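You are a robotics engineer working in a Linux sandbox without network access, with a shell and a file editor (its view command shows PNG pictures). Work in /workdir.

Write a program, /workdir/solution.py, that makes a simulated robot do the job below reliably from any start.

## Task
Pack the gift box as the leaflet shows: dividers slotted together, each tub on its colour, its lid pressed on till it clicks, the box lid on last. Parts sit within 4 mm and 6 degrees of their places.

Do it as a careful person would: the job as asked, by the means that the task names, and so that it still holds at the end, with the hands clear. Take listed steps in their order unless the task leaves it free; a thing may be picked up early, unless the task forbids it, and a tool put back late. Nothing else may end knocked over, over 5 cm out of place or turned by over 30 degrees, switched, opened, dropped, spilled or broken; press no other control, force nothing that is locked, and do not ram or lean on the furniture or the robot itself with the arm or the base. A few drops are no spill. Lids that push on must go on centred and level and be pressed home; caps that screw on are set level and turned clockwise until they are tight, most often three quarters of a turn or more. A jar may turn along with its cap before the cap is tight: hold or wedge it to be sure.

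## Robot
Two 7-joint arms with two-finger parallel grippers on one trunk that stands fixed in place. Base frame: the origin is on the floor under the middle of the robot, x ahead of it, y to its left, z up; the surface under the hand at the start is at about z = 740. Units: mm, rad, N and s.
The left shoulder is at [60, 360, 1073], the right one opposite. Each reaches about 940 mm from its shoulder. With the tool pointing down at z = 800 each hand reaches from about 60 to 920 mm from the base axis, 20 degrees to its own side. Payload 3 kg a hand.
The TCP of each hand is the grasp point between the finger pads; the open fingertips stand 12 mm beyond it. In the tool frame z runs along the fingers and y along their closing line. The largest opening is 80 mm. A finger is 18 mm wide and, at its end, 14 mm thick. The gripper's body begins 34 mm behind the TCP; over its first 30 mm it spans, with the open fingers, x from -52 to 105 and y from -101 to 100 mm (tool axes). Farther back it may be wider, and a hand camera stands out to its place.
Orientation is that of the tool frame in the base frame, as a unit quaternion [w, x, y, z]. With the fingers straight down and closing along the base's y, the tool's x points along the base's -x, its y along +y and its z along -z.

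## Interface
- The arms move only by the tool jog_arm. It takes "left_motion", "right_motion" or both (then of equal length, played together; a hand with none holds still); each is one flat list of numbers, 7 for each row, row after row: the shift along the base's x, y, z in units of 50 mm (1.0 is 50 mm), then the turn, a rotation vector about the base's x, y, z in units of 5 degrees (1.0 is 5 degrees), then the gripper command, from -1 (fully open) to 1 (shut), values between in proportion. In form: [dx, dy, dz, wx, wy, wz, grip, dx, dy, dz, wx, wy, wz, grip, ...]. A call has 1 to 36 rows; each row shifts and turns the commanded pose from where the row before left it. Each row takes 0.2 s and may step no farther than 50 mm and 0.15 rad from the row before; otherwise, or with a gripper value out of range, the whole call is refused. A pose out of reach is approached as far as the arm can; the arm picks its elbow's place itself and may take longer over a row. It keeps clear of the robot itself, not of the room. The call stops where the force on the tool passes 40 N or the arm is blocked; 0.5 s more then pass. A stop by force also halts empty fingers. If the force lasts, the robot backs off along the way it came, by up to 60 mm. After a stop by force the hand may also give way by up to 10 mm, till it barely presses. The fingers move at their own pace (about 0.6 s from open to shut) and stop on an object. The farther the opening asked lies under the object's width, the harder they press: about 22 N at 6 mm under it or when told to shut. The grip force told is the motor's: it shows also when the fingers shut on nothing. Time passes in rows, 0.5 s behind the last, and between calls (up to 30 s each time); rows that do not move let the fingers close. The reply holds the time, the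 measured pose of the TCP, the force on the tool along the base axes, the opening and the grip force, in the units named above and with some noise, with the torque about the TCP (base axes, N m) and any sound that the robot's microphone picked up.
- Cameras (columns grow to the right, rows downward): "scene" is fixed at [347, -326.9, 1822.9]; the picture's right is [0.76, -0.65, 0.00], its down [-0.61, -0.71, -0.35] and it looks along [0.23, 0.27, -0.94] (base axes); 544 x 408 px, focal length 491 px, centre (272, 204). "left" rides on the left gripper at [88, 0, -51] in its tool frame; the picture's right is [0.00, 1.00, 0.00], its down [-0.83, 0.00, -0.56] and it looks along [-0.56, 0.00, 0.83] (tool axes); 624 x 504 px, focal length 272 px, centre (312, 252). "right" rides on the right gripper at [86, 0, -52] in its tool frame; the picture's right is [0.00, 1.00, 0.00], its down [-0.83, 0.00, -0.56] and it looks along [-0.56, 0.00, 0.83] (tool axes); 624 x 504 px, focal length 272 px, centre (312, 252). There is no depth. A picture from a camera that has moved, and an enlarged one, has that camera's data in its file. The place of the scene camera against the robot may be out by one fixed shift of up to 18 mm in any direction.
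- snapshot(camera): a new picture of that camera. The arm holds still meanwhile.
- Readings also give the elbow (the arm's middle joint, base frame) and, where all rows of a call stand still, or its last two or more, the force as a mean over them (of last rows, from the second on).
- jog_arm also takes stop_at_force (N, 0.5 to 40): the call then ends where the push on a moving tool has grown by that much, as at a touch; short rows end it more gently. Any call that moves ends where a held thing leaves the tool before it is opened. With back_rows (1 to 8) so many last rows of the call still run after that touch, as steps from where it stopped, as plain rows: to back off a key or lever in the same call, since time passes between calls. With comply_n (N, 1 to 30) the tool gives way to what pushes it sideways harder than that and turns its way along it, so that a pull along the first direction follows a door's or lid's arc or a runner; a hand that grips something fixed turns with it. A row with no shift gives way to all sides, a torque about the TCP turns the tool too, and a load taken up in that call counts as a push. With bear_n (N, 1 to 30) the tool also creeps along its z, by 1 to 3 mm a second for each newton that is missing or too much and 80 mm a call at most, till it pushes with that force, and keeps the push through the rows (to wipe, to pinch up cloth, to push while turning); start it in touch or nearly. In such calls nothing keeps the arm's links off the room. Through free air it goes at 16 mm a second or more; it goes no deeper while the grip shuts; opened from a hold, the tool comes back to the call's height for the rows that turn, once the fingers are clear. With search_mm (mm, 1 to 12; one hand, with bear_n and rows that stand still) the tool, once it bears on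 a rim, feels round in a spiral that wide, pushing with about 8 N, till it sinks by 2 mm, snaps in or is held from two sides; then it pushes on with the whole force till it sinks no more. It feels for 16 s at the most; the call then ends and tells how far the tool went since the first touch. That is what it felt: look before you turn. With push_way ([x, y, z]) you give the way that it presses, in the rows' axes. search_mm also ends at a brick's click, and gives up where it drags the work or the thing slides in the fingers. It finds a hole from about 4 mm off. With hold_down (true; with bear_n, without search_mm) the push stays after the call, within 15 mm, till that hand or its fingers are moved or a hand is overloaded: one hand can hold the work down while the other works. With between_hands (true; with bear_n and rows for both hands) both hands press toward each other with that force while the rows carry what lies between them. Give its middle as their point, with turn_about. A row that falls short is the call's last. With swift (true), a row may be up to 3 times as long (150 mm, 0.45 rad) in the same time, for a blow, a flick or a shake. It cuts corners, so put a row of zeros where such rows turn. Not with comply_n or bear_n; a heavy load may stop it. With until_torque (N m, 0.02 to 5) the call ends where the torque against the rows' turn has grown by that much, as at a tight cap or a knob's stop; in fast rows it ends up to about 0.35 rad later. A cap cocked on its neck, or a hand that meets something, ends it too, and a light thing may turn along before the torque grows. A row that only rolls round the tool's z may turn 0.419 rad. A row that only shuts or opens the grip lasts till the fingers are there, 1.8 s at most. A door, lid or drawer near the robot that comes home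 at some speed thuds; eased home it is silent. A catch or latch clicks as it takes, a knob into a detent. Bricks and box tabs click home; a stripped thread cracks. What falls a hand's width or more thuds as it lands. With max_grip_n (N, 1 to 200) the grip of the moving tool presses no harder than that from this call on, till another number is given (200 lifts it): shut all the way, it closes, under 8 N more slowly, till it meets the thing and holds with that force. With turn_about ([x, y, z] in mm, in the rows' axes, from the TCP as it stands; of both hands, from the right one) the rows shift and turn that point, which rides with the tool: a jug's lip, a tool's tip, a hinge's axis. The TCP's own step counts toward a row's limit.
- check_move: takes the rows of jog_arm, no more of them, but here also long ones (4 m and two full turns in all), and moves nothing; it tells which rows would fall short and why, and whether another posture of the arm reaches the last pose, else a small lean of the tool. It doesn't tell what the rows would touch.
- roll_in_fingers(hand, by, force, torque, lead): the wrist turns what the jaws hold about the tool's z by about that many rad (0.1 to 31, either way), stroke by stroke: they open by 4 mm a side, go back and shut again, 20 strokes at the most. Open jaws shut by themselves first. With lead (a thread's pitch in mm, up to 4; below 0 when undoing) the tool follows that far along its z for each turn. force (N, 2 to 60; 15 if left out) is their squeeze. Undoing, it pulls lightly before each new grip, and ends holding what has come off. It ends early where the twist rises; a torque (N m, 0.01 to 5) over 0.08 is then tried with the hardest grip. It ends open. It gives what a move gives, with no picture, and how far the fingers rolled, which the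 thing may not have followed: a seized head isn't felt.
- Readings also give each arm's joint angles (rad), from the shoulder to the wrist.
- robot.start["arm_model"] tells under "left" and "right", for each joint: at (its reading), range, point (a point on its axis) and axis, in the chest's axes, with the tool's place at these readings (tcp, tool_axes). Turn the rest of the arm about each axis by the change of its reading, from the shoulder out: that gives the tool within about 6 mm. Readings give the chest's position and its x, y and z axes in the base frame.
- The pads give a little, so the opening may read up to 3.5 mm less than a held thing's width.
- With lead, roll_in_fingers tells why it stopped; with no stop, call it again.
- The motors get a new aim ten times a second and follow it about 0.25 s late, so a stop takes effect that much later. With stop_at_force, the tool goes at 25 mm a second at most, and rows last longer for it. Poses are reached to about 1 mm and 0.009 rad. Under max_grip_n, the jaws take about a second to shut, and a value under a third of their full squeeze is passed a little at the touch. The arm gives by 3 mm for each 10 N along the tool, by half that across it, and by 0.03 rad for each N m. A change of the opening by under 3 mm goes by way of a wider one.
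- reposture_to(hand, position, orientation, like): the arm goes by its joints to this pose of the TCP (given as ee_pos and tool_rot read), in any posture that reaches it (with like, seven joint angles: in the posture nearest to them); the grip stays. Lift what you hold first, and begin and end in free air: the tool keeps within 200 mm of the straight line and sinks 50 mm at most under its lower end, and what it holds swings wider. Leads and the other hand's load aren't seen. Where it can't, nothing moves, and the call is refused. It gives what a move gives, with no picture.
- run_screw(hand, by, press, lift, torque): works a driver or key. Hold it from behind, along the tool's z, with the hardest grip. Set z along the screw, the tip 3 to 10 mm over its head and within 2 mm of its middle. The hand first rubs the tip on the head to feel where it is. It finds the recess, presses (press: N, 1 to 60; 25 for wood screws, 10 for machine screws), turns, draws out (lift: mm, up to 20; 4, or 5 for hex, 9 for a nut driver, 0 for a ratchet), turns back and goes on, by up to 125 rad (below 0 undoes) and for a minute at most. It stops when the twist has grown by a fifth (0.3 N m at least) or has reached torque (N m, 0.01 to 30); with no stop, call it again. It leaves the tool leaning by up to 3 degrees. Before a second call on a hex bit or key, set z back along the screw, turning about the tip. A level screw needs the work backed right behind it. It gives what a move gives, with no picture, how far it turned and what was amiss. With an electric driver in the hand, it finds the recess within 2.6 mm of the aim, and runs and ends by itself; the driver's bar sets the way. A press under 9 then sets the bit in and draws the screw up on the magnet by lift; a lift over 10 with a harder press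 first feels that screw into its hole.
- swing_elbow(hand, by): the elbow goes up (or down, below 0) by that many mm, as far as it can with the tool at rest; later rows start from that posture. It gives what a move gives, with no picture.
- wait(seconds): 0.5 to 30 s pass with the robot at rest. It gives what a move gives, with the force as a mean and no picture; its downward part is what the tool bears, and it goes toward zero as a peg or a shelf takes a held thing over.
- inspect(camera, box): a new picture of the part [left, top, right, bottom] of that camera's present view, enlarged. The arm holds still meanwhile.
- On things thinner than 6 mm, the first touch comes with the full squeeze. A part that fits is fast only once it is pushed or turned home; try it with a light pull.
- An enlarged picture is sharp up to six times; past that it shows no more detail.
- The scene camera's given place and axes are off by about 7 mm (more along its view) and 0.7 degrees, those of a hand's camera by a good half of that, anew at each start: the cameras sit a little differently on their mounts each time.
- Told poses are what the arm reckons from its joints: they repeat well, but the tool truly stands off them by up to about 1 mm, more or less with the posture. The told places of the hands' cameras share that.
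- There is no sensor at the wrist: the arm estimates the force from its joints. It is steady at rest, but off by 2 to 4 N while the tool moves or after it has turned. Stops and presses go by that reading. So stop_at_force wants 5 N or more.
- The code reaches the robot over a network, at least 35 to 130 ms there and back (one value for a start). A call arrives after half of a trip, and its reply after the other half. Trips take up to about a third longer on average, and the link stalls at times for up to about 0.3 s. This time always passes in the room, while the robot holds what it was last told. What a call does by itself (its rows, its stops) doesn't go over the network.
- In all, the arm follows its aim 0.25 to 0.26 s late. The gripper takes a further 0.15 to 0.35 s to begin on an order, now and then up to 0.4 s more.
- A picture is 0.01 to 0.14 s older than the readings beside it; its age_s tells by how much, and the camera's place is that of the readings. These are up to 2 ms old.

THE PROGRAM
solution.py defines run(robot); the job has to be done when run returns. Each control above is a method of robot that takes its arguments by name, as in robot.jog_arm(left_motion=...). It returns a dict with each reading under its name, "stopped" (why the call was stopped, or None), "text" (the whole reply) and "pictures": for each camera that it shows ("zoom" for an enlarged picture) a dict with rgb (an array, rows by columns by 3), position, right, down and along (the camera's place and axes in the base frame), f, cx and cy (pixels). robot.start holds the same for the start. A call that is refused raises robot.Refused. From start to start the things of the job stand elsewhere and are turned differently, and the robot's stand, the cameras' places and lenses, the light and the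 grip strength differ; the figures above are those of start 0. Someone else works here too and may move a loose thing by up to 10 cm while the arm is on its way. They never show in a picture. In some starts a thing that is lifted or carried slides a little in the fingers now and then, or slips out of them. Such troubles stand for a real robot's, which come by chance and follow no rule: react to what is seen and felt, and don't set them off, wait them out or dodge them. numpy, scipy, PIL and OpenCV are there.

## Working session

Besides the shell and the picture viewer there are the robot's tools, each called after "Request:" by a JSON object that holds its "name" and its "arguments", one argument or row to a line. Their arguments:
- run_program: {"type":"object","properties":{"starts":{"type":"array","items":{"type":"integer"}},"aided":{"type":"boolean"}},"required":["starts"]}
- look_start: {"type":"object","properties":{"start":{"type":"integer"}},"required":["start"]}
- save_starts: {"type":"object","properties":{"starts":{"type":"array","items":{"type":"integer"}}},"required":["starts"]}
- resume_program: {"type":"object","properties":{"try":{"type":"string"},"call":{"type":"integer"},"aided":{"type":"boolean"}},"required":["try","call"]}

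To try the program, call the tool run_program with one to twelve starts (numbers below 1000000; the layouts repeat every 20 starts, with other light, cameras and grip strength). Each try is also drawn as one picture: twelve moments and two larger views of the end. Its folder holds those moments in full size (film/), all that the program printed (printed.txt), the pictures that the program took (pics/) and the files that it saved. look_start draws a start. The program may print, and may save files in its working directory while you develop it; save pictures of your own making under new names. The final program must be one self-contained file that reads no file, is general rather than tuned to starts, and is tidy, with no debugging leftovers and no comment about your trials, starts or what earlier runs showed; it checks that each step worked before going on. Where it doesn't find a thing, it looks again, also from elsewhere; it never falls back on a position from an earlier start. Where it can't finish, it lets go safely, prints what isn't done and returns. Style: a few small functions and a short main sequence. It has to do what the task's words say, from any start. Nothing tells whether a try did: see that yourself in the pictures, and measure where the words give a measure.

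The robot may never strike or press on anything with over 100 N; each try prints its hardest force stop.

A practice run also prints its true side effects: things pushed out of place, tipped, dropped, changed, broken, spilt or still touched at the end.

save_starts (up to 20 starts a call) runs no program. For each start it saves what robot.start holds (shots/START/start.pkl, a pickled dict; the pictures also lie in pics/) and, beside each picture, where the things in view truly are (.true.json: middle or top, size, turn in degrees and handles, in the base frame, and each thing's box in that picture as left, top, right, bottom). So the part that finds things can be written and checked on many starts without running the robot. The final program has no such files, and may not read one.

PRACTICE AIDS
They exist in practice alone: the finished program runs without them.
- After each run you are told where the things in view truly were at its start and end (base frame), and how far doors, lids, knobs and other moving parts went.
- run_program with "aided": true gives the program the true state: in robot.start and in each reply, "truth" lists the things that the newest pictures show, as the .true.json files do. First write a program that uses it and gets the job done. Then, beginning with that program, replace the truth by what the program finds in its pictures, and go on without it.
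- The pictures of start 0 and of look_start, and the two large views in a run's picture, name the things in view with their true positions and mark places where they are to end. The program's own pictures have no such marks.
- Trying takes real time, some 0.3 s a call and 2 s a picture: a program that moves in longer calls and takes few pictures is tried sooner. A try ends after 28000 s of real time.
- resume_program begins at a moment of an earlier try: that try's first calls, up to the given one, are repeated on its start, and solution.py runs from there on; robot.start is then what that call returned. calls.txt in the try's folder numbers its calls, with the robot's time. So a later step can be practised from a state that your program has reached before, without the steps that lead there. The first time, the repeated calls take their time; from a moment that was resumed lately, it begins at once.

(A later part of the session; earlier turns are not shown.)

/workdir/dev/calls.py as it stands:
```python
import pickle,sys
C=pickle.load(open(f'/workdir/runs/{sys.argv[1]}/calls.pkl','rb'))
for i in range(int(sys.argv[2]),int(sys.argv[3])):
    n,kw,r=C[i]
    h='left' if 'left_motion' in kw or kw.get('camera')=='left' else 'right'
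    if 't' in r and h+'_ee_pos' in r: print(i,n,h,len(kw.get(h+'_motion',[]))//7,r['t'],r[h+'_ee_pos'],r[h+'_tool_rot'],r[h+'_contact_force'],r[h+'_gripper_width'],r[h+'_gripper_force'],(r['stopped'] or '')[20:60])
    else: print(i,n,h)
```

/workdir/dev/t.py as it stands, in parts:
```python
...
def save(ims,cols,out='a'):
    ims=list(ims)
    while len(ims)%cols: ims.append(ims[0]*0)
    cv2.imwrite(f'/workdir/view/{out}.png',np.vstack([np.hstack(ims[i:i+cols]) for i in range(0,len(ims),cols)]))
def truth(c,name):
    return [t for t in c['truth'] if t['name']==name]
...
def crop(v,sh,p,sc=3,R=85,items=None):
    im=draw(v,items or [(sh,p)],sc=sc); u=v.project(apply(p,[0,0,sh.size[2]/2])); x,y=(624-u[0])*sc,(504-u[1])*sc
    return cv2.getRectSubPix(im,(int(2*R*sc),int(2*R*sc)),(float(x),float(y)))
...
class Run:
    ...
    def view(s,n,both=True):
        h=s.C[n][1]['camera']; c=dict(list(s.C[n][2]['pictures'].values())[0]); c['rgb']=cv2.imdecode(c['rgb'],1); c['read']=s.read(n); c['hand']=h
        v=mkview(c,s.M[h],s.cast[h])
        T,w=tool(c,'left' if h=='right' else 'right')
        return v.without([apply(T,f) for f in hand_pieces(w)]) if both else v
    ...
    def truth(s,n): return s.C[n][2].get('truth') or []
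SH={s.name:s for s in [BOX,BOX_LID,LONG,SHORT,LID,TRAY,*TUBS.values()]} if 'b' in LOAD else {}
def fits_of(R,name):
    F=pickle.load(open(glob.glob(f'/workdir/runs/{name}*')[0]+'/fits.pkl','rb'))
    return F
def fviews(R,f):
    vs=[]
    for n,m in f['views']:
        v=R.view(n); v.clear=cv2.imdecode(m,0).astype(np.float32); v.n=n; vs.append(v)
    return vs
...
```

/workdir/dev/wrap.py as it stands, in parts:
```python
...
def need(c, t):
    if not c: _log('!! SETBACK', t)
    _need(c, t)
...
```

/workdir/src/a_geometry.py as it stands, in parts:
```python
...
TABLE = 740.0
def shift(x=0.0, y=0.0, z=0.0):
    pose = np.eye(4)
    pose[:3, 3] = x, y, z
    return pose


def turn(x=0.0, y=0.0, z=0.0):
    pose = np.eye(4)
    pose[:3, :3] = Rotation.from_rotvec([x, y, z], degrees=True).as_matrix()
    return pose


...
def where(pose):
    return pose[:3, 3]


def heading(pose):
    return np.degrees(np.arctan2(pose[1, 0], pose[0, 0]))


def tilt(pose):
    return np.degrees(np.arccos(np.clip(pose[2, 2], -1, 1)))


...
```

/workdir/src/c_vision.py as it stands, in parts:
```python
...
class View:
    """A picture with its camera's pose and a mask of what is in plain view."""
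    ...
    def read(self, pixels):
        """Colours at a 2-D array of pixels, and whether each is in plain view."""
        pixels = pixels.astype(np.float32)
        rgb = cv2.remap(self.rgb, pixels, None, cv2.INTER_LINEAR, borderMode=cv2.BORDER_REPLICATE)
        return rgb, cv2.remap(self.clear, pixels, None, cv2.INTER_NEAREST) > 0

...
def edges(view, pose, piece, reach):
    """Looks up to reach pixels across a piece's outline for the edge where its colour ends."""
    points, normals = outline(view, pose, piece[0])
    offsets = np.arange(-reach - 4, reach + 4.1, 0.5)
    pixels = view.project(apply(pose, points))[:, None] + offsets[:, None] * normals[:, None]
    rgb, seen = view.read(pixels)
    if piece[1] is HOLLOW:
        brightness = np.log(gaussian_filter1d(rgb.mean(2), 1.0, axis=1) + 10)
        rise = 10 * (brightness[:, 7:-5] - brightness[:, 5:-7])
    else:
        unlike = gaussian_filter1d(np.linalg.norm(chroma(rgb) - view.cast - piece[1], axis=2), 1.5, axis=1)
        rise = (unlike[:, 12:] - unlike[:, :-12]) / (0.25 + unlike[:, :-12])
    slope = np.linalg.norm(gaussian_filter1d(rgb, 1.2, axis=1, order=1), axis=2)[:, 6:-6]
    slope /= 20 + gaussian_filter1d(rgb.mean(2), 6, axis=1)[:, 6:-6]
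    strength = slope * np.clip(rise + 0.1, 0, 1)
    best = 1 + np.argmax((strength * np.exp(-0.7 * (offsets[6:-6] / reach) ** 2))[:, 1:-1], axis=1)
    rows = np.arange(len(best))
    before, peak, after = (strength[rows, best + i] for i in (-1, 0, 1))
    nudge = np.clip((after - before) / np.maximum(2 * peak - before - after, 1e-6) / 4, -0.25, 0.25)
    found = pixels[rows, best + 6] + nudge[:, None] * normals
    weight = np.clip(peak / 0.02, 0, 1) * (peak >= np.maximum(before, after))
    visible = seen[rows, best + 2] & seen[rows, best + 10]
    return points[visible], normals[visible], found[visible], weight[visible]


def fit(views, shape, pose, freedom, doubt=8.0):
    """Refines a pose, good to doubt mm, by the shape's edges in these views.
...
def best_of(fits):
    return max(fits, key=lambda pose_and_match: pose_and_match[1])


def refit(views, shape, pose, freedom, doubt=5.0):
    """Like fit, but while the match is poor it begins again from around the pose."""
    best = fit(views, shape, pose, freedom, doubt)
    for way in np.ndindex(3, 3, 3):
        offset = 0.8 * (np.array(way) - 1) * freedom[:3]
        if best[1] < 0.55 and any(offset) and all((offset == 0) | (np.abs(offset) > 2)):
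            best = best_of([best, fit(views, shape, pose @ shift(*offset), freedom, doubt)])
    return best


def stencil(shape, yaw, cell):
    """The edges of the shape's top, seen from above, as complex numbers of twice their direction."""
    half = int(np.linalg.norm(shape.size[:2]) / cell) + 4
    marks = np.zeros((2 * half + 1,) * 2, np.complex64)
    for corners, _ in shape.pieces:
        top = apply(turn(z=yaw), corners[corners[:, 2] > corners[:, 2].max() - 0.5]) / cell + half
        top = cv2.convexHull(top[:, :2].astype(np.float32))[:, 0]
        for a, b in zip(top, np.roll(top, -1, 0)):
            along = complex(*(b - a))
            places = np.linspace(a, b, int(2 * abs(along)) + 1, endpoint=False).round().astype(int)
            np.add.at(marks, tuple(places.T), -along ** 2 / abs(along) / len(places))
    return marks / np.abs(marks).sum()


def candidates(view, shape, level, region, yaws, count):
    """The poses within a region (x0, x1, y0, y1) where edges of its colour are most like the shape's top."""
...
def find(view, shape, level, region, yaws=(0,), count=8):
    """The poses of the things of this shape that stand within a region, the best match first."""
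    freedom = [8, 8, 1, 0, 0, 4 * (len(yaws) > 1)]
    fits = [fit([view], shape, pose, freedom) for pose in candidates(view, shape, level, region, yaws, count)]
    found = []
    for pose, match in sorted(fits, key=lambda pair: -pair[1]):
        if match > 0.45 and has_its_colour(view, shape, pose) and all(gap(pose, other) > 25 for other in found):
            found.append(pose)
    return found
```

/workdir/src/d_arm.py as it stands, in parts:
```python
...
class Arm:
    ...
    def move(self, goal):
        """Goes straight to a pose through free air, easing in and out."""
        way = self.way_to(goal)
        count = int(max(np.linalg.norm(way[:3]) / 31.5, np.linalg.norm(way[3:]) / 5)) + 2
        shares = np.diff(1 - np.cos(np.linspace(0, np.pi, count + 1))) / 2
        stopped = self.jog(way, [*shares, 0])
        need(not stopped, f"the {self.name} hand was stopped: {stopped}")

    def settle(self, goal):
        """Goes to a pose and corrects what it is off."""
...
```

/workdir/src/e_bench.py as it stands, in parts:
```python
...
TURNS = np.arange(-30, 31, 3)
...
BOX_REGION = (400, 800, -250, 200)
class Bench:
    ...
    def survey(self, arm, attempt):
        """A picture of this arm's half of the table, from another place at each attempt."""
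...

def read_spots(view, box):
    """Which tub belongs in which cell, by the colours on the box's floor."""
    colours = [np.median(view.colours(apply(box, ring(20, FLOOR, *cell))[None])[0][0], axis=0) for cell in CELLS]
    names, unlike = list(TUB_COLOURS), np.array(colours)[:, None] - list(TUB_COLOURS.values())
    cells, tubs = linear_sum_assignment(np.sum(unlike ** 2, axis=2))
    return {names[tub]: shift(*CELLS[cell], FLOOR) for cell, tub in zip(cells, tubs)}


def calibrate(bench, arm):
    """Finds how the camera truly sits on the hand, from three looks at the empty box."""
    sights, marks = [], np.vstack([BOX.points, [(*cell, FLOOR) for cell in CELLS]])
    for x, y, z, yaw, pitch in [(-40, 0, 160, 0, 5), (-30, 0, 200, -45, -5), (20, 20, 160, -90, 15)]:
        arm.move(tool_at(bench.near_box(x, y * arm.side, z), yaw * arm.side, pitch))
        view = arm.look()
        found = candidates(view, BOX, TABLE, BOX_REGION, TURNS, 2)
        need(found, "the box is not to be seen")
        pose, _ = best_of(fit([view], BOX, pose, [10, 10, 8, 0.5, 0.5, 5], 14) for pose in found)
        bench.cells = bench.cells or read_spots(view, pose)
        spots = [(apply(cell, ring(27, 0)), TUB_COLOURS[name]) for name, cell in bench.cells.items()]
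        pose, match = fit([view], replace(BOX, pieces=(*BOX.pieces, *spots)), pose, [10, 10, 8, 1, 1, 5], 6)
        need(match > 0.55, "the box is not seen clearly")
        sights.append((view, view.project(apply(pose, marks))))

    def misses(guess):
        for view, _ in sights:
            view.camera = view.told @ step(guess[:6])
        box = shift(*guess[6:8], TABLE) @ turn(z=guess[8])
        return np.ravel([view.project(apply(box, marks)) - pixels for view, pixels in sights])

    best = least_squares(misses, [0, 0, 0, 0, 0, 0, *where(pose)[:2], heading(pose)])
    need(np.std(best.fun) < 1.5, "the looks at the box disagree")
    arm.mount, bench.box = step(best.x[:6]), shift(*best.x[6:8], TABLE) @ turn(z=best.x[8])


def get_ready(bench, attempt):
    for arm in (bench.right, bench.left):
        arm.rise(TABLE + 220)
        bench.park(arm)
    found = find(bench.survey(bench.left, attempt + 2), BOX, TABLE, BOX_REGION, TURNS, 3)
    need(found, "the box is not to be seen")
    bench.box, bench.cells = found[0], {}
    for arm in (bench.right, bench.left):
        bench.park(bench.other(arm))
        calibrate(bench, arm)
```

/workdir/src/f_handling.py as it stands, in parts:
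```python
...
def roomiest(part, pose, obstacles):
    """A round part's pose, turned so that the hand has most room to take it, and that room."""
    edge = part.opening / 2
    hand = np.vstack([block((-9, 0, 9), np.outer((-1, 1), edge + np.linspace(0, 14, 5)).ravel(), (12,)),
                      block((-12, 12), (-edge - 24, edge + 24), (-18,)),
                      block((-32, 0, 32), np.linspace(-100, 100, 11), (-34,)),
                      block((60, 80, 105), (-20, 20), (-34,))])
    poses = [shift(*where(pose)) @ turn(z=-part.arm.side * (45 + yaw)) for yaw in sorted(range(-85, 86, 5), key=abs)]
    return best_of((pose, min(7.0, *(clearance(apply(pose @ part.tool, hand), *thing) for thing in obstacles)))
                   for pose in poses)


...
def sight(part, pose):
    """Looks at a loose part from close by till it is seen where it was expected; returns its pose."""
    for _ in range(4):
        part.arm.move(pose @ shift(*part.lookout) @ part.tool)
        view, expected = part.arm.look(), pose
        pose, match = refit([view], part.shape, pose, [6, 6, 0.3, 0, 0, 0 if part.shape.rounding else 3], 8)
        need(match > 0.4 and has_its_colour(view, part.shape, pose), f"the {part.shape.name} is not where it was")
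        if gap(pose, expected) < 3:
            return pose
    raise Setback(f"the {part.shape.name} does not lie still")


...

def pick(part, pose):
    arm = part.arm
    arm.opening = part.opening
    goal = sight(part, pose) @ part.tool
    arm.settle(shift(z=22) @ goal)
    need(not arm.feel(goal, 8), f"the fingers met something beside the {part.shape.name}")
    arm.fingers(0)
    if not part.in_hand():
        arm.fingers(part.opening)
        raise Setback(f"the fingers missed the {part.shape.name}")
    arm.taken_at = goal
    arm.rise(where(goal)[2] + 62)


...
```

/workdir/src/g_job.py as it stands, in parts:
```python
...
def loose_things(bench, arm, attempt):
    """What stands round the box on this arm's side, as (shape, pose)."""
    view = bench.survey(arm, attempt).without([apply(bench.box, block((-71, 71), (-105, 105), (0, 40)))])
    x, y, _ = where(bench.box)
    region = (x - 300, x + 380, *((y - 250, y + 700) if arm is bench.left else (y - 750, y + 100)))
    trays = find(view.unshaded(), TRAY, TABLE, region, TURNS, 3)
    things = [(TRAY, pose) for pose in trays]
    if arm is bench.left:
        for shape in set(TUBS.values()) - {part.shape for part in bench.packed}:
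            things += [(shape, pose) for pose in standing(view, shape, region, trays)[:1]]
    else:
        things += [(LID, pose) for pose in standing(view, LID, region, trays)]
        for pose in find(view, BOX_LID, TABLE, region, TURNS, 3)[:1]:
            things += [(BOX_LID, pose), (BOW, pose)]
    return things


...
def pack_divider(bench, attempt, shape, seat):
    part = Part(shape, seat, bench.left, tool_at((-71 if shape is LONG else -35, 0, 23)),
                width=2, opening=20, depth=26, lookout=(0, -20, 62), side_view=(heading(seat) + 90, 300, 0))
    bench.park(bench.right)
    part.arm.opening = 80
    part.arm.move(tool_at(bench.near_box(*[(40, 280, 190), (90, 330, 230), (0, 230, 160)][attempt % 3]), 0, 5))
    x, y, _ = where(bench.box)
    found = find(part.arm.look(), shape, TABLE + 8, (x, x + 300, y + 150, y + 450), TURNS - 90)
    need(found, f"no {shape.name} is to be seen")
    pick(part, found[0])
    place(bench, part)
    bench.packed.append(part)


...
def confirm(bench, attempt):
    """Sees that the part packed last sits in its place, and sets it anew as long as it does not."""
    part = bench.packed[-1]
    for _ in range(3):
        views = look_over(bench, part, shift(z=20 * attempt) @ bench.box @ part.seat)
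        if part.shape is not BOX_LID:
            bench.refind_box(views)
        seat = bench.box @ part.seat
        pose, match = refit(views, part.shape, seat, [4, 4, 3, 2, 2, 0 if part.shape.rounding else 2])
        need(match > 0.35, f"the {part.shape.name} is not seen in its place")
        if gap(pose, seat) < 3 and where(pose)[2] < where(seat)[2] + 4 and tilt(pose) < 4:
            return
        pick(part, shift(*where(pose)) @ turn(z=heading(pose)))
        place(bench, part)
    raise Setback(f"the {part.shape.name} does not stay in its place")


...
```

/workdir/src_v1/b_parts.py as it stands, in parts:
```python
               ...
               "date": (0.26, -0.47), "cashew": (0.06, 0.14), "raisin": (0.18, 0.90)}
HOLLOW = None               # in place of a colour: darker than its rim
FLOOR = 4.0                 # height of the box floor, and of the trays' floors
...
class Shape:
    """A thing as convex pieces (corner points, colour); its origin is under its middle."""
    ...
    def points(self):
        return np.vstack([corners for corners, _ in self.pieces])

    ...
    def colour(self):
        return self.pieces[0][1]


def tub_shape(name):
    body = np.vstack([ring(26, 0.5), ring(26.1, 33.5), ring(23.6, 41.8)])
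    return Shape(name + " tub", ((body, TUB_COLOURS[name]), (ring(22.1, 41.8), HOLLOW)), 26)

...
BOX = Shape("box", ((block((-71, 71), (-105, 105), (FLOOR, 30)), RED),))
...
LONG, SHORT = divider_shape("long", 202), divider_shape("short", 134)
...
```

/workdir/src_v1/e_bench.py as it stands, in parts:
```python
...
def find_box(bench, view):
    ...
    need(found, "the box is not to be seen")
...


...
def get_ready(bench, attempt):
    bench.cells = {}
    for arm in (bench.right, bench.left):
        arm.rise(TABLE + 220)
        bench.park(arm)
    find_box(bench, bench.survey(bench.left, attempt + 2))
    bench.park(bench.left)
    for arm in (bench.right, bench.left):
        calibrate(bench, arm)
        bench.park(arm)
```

```bash
cd /workdir && python dev/calls.py 013_start0 208 215 | cut -c1-120; grep -h -A2 "'stop_at_force': 30} $" runs/013*/log.txt | cut -c1-150| sed 's/  */ /g'; grep -B1 -h "'stop_at_force': 30} $" runs/013*/log.txt | cut -c1-180| sed 's/  */ /g'; python - <<'E'
import pickle
C=pickle.load(open('/workdir/runs/013_start0/calls.pkl','rb'))
for n in range(207,215):
    print(n,[(t['name'],t['centre'],t['tilt']) for t in C[n][2].get('truth') or [] if np.hypot(t['centre'][0]-545,t['centre'][1]+88)<15] if (np:=__import__('numpy')) else 0)
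E
```

```text
208 jog_arm right 4 404.6 [544.5, -87.8, 810.3] [0.007, -0.384, 0.923, 0.004] [2.1, -1.9, -1.3] 53.0 21.8 
209 jog_arm right 10 407.1 [545.7, -87.1, 793.5] [0.009, -0.384, 0.923, 0.003] [-0.4, 0.0, 2.0] 53.0 22.1 ght hand): the
210 jog_arm right 5 408.8 [544.8, -87.4, 792.3] [0.013, -0.383, 0.924, 0.002] [0.9, 1.8, 13.7] 53.0 22.4 
211 jog_arm right 3 410.1 [544.6, -87.8, 792.6] [0.01, -0.383, 0.924, 0.002] [-1.6, 0.3, 0.4] 53.0 22.5 
212 jog_arm right 3 411.7 [544.6, -87.8, 792.6] [0.01, -0.383, 0.924, 0.002] [-1.0, -0.1, 0.4] 63.2 0.0 
213 jog_arm right 4 413.2 [544.6, -87.7, 839.5] [0.01, -0.383, 0.924, 0.002] [-2.4, 2.5, 0.0] 63.2 0.1 
214 jog_arm right 3 414.5 [565.7, -66.6, 849.7] [0.002, -0.383, 0.924, -0.001] [0.0, 1.2, -0.7] 63.2 0.1 
 #242 t=464.2 right [612.0, -20.0, 792.2] F [1.9, 1.0, 10.4] w 52.4 {'stop_at_force': 30} 
== confirm call 245
 #247 snapshot {'camera': 'right'}
--
 #330 t=566.6 right [583.0, -96.3, 791.9] F [1.8, -0.2, 16.0] w 52.2 {'stop_at_force': 30} 
== confirm call 333
 #335 snapshot {'camera': 'right'}
--
 #360 t=623.2 right [651.2, -30.2, 792.9] F [1.4, 0.7, 13.9] w 52.2 {'stop_at_force': 30} 
== confirm call 363
 #365 snapshot {'camera': 'right'}
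--
 #250 t=459.6 right [639.2, -33.1, 792.2] F [2.5, 2.0, 12.8] w 52.5 {'stop_at_force': 30} 
== confirm call 253
 #255 snapshot {'camera': 'right'}
 #241 t=462.5 right [612.6, -19.7, 792.6] F [-0.3, 0.4, 0.0] w 52.4 {'stop_at_force': 7} ight hand): the force on the tool changed by as mu heard: snap
 #242 t=464.2 right [612.0, -20.0, 792.2] F [1.9, 1.0, 10.4] w 52.4 {'stop_at_force': 30} 
--
 #329 t=565.0 right [582.8, -96.3, 792.7] F [0.1, -0.4, -1.2] w 52.2 {'stop_at_force': 7} ight hand): the force on the tool changed by as mu heard: snap
 #330 t=566.6 right [583.0, -96.3, 791.9] F [1.8, -0.2, 16.0] w 52.2 {'stop_at_force': 30} 
--
 #359 t=621.6 right [651.5, -30.0, 793.3] F [-0.3, 0.7, -1.7] w 52.2 {'stop_at_force': 7} ight hand): the force on the tool changed by as mu heard: snap
 #360 t=623.2 right [651.2, -30.2, 792.9] F [1.4, 0.7, 13.9] w 52.2 {'stop_at_force': 30} 
--
 #249 t=458.0 right [639.5, -33.2, 792.7] F [-0.1, 0.3, 0.6] w 52.5 {'stop_at_force': 7} ight hand): the force on the tool changed by as mu heard: snap
 #250 t=459.6 right [639.2, -33.1, 792.2] F [2.5, 2.0, 12.8] w 52.5 {'stop_at_force': 30} 
207 [('walnut tub', [544.0, -88.0, 765.0], 0)]
208 [('walnut tub', [544.0, -88.0, 765.0], 0), ('tub lid', [544.0, -88.0, 802.0], 1)]
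209 [('walnut tub', [545.0, -87.0, 765.0], 0), ('tub lid', [546.0, -88.0, 785.0], 0)]
210 [('walnut tub', [545.0, -88.0, 765.0], 0), ('tub lid', [545.0, -88.0, 784.0], 0)]
211 [('walnut tub', [545.0, -88.0, 765.0], 0), ('tub lid', [545.0, -88.0, 784.0], 0)]
212 [('walnut tub', [548.0, -91.0, 765.0], 0), ('tub lid', [548.0, -91.0, 784.0], 0)]
213 [('walnut tub', [548.0, -91.0, 765.0], 0), ('tub lid', [548.0, -91.0, 784.0], 0)]
214 [('walnut tub', [548.0, -91.0, 765.0], 0), ('tub lid', [548.0, -91.0, 784.0], 0)]
```

```bash
cd /workdir && python - <<'E'
p='/workdir/src/c_vision.py'; s=open(p).read()
s=s.replace('''    if piece[1] is HOLLOW:
        brightness = np.log(gaussian_filter1d(rgb.mean(2), 1.0, axis=1) + 10)
        rise = 10 * (brightness[:, 7:-5] - brightness[:, 5:-7])''','''    if piece[1] in (DARKER, LIGHTER):
        brightness = np.log(gaussian_filter1d(rgb.mean(2), 1.0, axis=1) + 10)
        rise = 10 * piece[1] * (brightness[:, 5:-7] - brightness[:, 7:-5])''')
open(p,'w').write(s)
p='/workdir/src/b_parts.py'; s=open(p).read()
s=s.replace('HOLLOW = None               # in place of a colour: darker than its rim','DARKER, LIGHTER = -1, 1     # in place of a colour: compared with what is round it').replace('HOLLOW','DARKER')
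open(p,'w').write(s)
E
cat > dev/t19.py <<'E'
LOAD='abc'; exec(open('/workdir/dev/t.py').read())
import os
if not os.path.exists('/tmp/dv.pkl'):
    D=[]
    for r in sorted(glob.glob('/workdir/runs/013*')):
        nm=r.split('/')[-1]; R=Run(nm); F=fits_of(R,nm)
        for f in F:
            if f['who']=='confirm' and 'divider' in f['shape']:
                vs=fviews(R,f); T=[t for n in (vs[0].n,vs[1].n) for t in R.truth(n) if t['name']==f['shape']]
                t=min(T,key=lambda t:np.linalg.norm(t['centre']-where(f['pose'])))
                for v in vs: v.rgb=v.rgb.astype(np.float16); v.clear=v.clear.astype(np.uint8)
                D.append((nm,f['shape'],f['pose'],[v.__dict__ for v in vs],t))
    pickle.dump(D,open('/tmp/dv.pkl','wb'))
D=pickle.load(open('/tmp/dv.pkl','rb'))
def mk(d):
    v=View.__new__(View); v.__dict__.update(d); v.rgb=v.rgb.astype(np.float32); v.clear=v.clear.astype(np.float32); return v
def top(sh): return Shape(sh.name,((sh.points[sh.points[:,2]>25],LIGHTER),))
for label,shape,fr,off in [('full',lambda s:s,[.5,3,3,0,2,1],(0,0,0)),('top',top,[.5,3,3,0,2,1],(0,0,0)),('top',top,[.5,3,3,0,2,1],(0,3,0)),('top',top,[.5,3,3,0,2,1],(0,0,-3)),('top',top,[.5,3,3,0,2,1],(0,0,-8)),('top',top,[.5,3,3,0,2,1],(0,-7,0))]:
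    E=[]
    for nm,sn,pose,vs,t in D:
        vs=[mk(v) for v in vs]; p,m=fit(vs,shape(SH[sn]),pose@shift(*off),fr,5)
        E.append([m,*where(np.linalg.inv(pose)@p),tilt(p),heading(np.linalg.inv(pose)@p)])
    print(label,off); print(np.percentile(E,[0,10,50,90,100],axis=0).T)
E
python dev/t19.py
```

```text
full (0, 0, 0)
[[ 0.35  0.41  0.45  0.51  0.55]
 [-0.19 -0.11  0.04  0.12  0.2 ]
 [-0.39 -0.23  0.28  0.82  1.16]
 [-3.95 -3.04 -1.   -0.02  1.1 ]
 [ 0.    0.09  0.67  1.22  1.56]
 [-0.5  -0.25 -0.02  0.21  0.29]]
top (0, 0, 0)
[[ 0.5   0.57  0.68  0.79  0.85]
 [-0.16 -0.12  0.03  0.17  0.26]
 [-0.86 -0.55 -0.14  0.29  0.78]
 [-1.29 -0.94 -0.17  0.72  2.04]
 [ 0.03  0.08  0.29  0.56  0.81]
 [-0.44 -0.31 -0.13  0.12  0.24]]
top (0, 3, 0)
[[ 0.51  0.57  0.67  0.8   0.86]
 [-0.12 -0.09  0.04  0.19  0.31]
 [-0.72 -0.26  0.1   0.76  1.1 ]
 [-1.63 -1.15 -0.46  0.43  1.85]
 [ 0.    0.07  0.27  0.47  0.81]
 [-0.47 -0.24 -0.06  0.16  0.18]]
top (0, 0, -3)
[[ 0.42  0.57  0.67  0.78  0.87]
 [-0.14 -0.07  0.08  0.24  0.32]
 [-0.73 -0.39  0.05  0.64  1.09]
 [-2.16 -1.57 -0.76  0.07  1.73]
 [ 0.    0.05  0.23  0.53  0.84]
 [-0.45 -0.27  0.    0.19  0.4 ]]
top (0, 0, -8)
[[ 0.24  0.33  0.58  0.74  0.82]
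 [-0.04 -0.01  0.14  0.27  0.33]
 [-0.34  0.06  0.61  1.46  1.77]
 [-8.7  -5.66 -1.94 -1.09 -0.97]
 [ 0.02  0.06  0.26  2.13  2.37]
 [-0.47 -0.1   0.1   0.39  0.71]]
top (0, -7, 0)
[[ 0.31  0.37  0.45  0.53  0.59]
 [-0.2  -0.07  0.01  0.09  0.2 ]
 [-8.92 -8.56 -6.13 -4.52 -3.79]
 [ 1.81  2.3   4.09  5.5   6.22]
 [ 0.02  0.05  0.33  0.65  1.02]
 [-0.76 -0.17  0.18  0.47  0.72]]
```

```bash
cd /workdir && cat > dev/t20.py <<'E'
LOAD='abc'; exec(open('/workdir/dev/t.py').read())
R=Run('013_start5')
for n in range(30,40): print(n,R.read(n)['t'],[(t['centre'],t['tilt'],t['yaw']) for t in R.truth(n) if t['name']=='long divider'],R.C[n][2].get('heard'))
print(np.array(R.C[33][1]['left_motion']).reshape(-1,7)[:,:2].cumsum(0)*50)
p=shift(746,245,748)@turn(z=-86)
save([crop(R.view(n),LONG,p,sc=2.5,R=120,items=[(BOX,shift(0,0,0))]) for n in (39,41)],2)
E
python dev/t20.py; cat runs/013_start5/calls.txt | sed -n 30,36p | cut -c1-200
```

```text
30 59.8 [([759.0, 267.0, 761.0], 0, -86.0)] None
31 61.3 [([759.0, 267.0, 761.0], 0, -86.0)] None
32 62.6 [([759.0, 266.0, 823.0], 0, -86.0)] None
33 64.8 [([746.0, 245.0, 761.0], 0, -86.0)] None
34 65.9 [([746.0, 245.0, 761.0], 0, -86.0)] None
35 70.5 [([746.0, 245.0, 761.0], 0, -86.0)] None
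36 73.0 [([746.0, 245.0, 761.0], 0, -86.0)] None
37 73.0 [([746.0, 245.0, 761.0], 0, -86.0)] None
38 75.9 [([746.0, 245.0, 761.0], 0, -86.0)] None
39 75.9 [([746.0, 245.0, 761.0], 0, -86.0)] None
[[  -2.49   -4.86]
 [  -9.77  -19.11]
 [ -21.37  -41.78]
 [ -36.48  -71.32]
 [ -54.07 -105.72]
 [ -72.96 -142.63]
 [ -91.84 -179.55]
 [-109.43 -213.95]
 [-124.54 -243.49]
 [-136.14 -266.16]
 [-143.43 -280.41]
 [-145.91 -285.27]
 [-145.91 -285.27]]
30 59.8 s jog_arm
31 61.3 s jog_arm
32 62.6 s jog_arm
33 64.8 s jog_arm
34 65.9 s jog_arm
35 70.5 s jog_arm
36 73.0 s jog_arm
```

View /workdir/view/a.png

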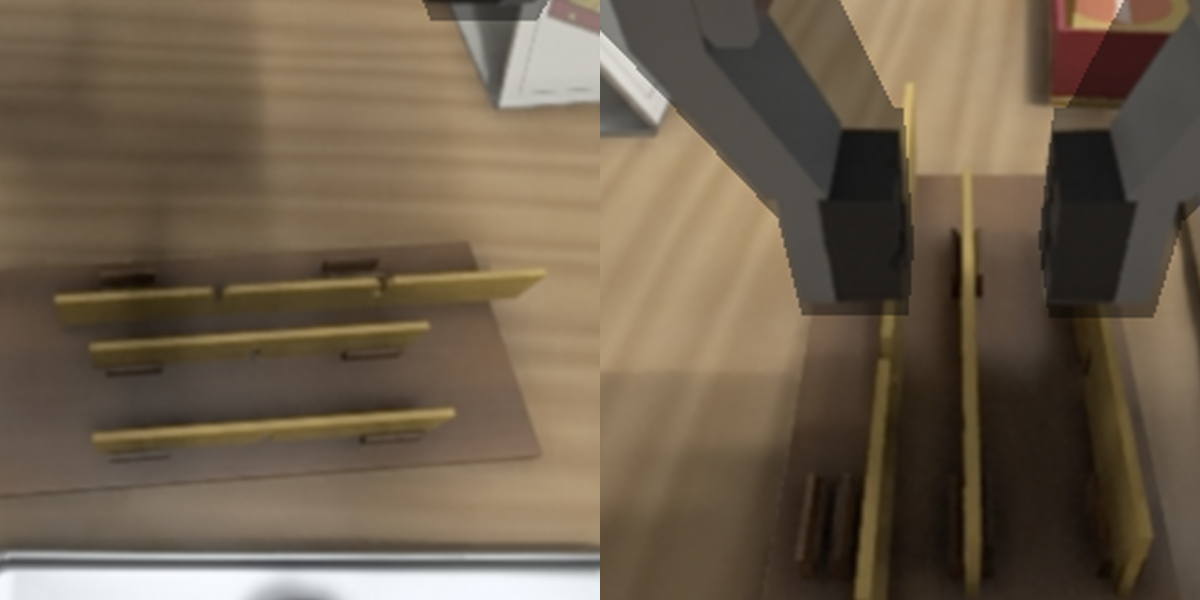

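```bash
cd /workdir && python - <<'E'
def sub(p,*pairs):
    p='/workdir/src/'+p; s=open(p).read()
    for a,b in pairs:
        assert a in s,a
        s=s.replace(a,b)
    open(p,'w').write(s)
s=open('/workdir/src/c_vision.py').read()
old=s[s.index('def refit('):s.index('def stencil(')]
sub('c_vision.py',(old,'''def refit(views, shape, pose, freedom, doubt=5.0):
    """Like fit, but a poor match gives way to a clearly better one begun from around the pose."""
    first = fit(views, shape, pose, freedom, doubt)
    if first[1] > 0.6:
        return first
    offsets = product(*[(-0.8 * far, 0, 0.8 * far) if far > 2.5 else (0,) for far in freedom[:3]])
    best = best_of(fit(views, shape, pose @ shift(*offset), freedom, doubt) for offset in offsets)
    return best if best[1] > first[1] + 0.12 else first


'''),('if match > 0.45 and','if match > 0.43 and'))
sub('b_parts.py',('''        return self.pieces[0][1]
''','''        return self.pieces[0][1]

    def top_edge(self):
        """What shows of a divider against the box's floor, which has its colour."""
        return replace(self, pieces=((self.points[self.points[:, 2] > 0], LIGHTER),))
'''))
sub('e_bench.py',('''        found = candidates(view, BOX, TABLE, BOX_REGION, TURNS, 2)
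        need(found, "the box is not to be seen")
        pose, _ = best_of(fit([view], BOX, pose, [10, 10, 8, 0.5, 0.5, 5], 14) for pose in found)
''','''        pose = find_box(view)
'''),('def read_spots','''def find_box(view):
    """The empty box, as it seems to stand to a camera that may sit askew."""
    fits = [fit([view], BOX, pose, [10, 10, 8, 0.5, 0.5, 5], 14) for pose in candidates(view, BOX, TABLE, BOX_REGION, TURNS, 2)]
    need(fits and best_of(fits)[1] > 0.4, "the box is not to be seen")
    return best_of(fits)[0]


def read_spots'''),('''    found = find(bench.survey(bench.left, attempt + 2), BOX, TABLE, BOX_REGION, TURNS, 3)
    need(found, "the box is not to be seen")
    bench.box, bench.cells = found[0], {}
''','''    bench.cells = {}
    bench.box = shift(*where(find_box(bench.survey(bench.left, attempt + 2)))[:2], TABLE)
'''))
sub('f_handling.py',('np.outer((-1, 1), edge + np.linspace(0, 14, 5)).ravel()','np.outer((-1, 1), np.linspace(part.width / 2 + 2, edge + 14, 7)).ravel()'),
('''    goal = sight(part, pose) @ part.tool
    arm.settle(shift(z=22) @ goal)''','''    goal = pose @ part.tool
    arm.settle(shift(z=22) @ goal)'''),
('''    for _ in range(4):
        part.arm.move(pose @ shift(*part.lookout) @ part.tool)''','''    part.arm.opening = part.opening
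    for _ in range(4):
        part.arm.move(pose @ shift(*part.lookout) @ part.tool)'''))
sub('g_job.py',('(0, 40)))])','(0, 52)))])'),('            pick(part, pose)\n','            pick(part, sight(part, pose))\n'),
('    pick(part, found[0])\n','    pick(part, sight(part, found[0]))\n'),
('''        pose, match = refit(views, part.shape, seat, [4, 4, 3, 2, 2, 0 if part.shape.rounding else 2])
''','''        if part.shape in (LONG, SHORT):
            pose, match = refit(views, part.shape.top_edge(), seat, [0.5, 3, 4, 0, 2, 1])
        else:
            pose, match = refit(views, part.shape, seat, [4, 4, 3, 2, 2, 0 if part.shape.rounding else 2])
'''))
E
dev/build.sh
```

```text
(no output)
```

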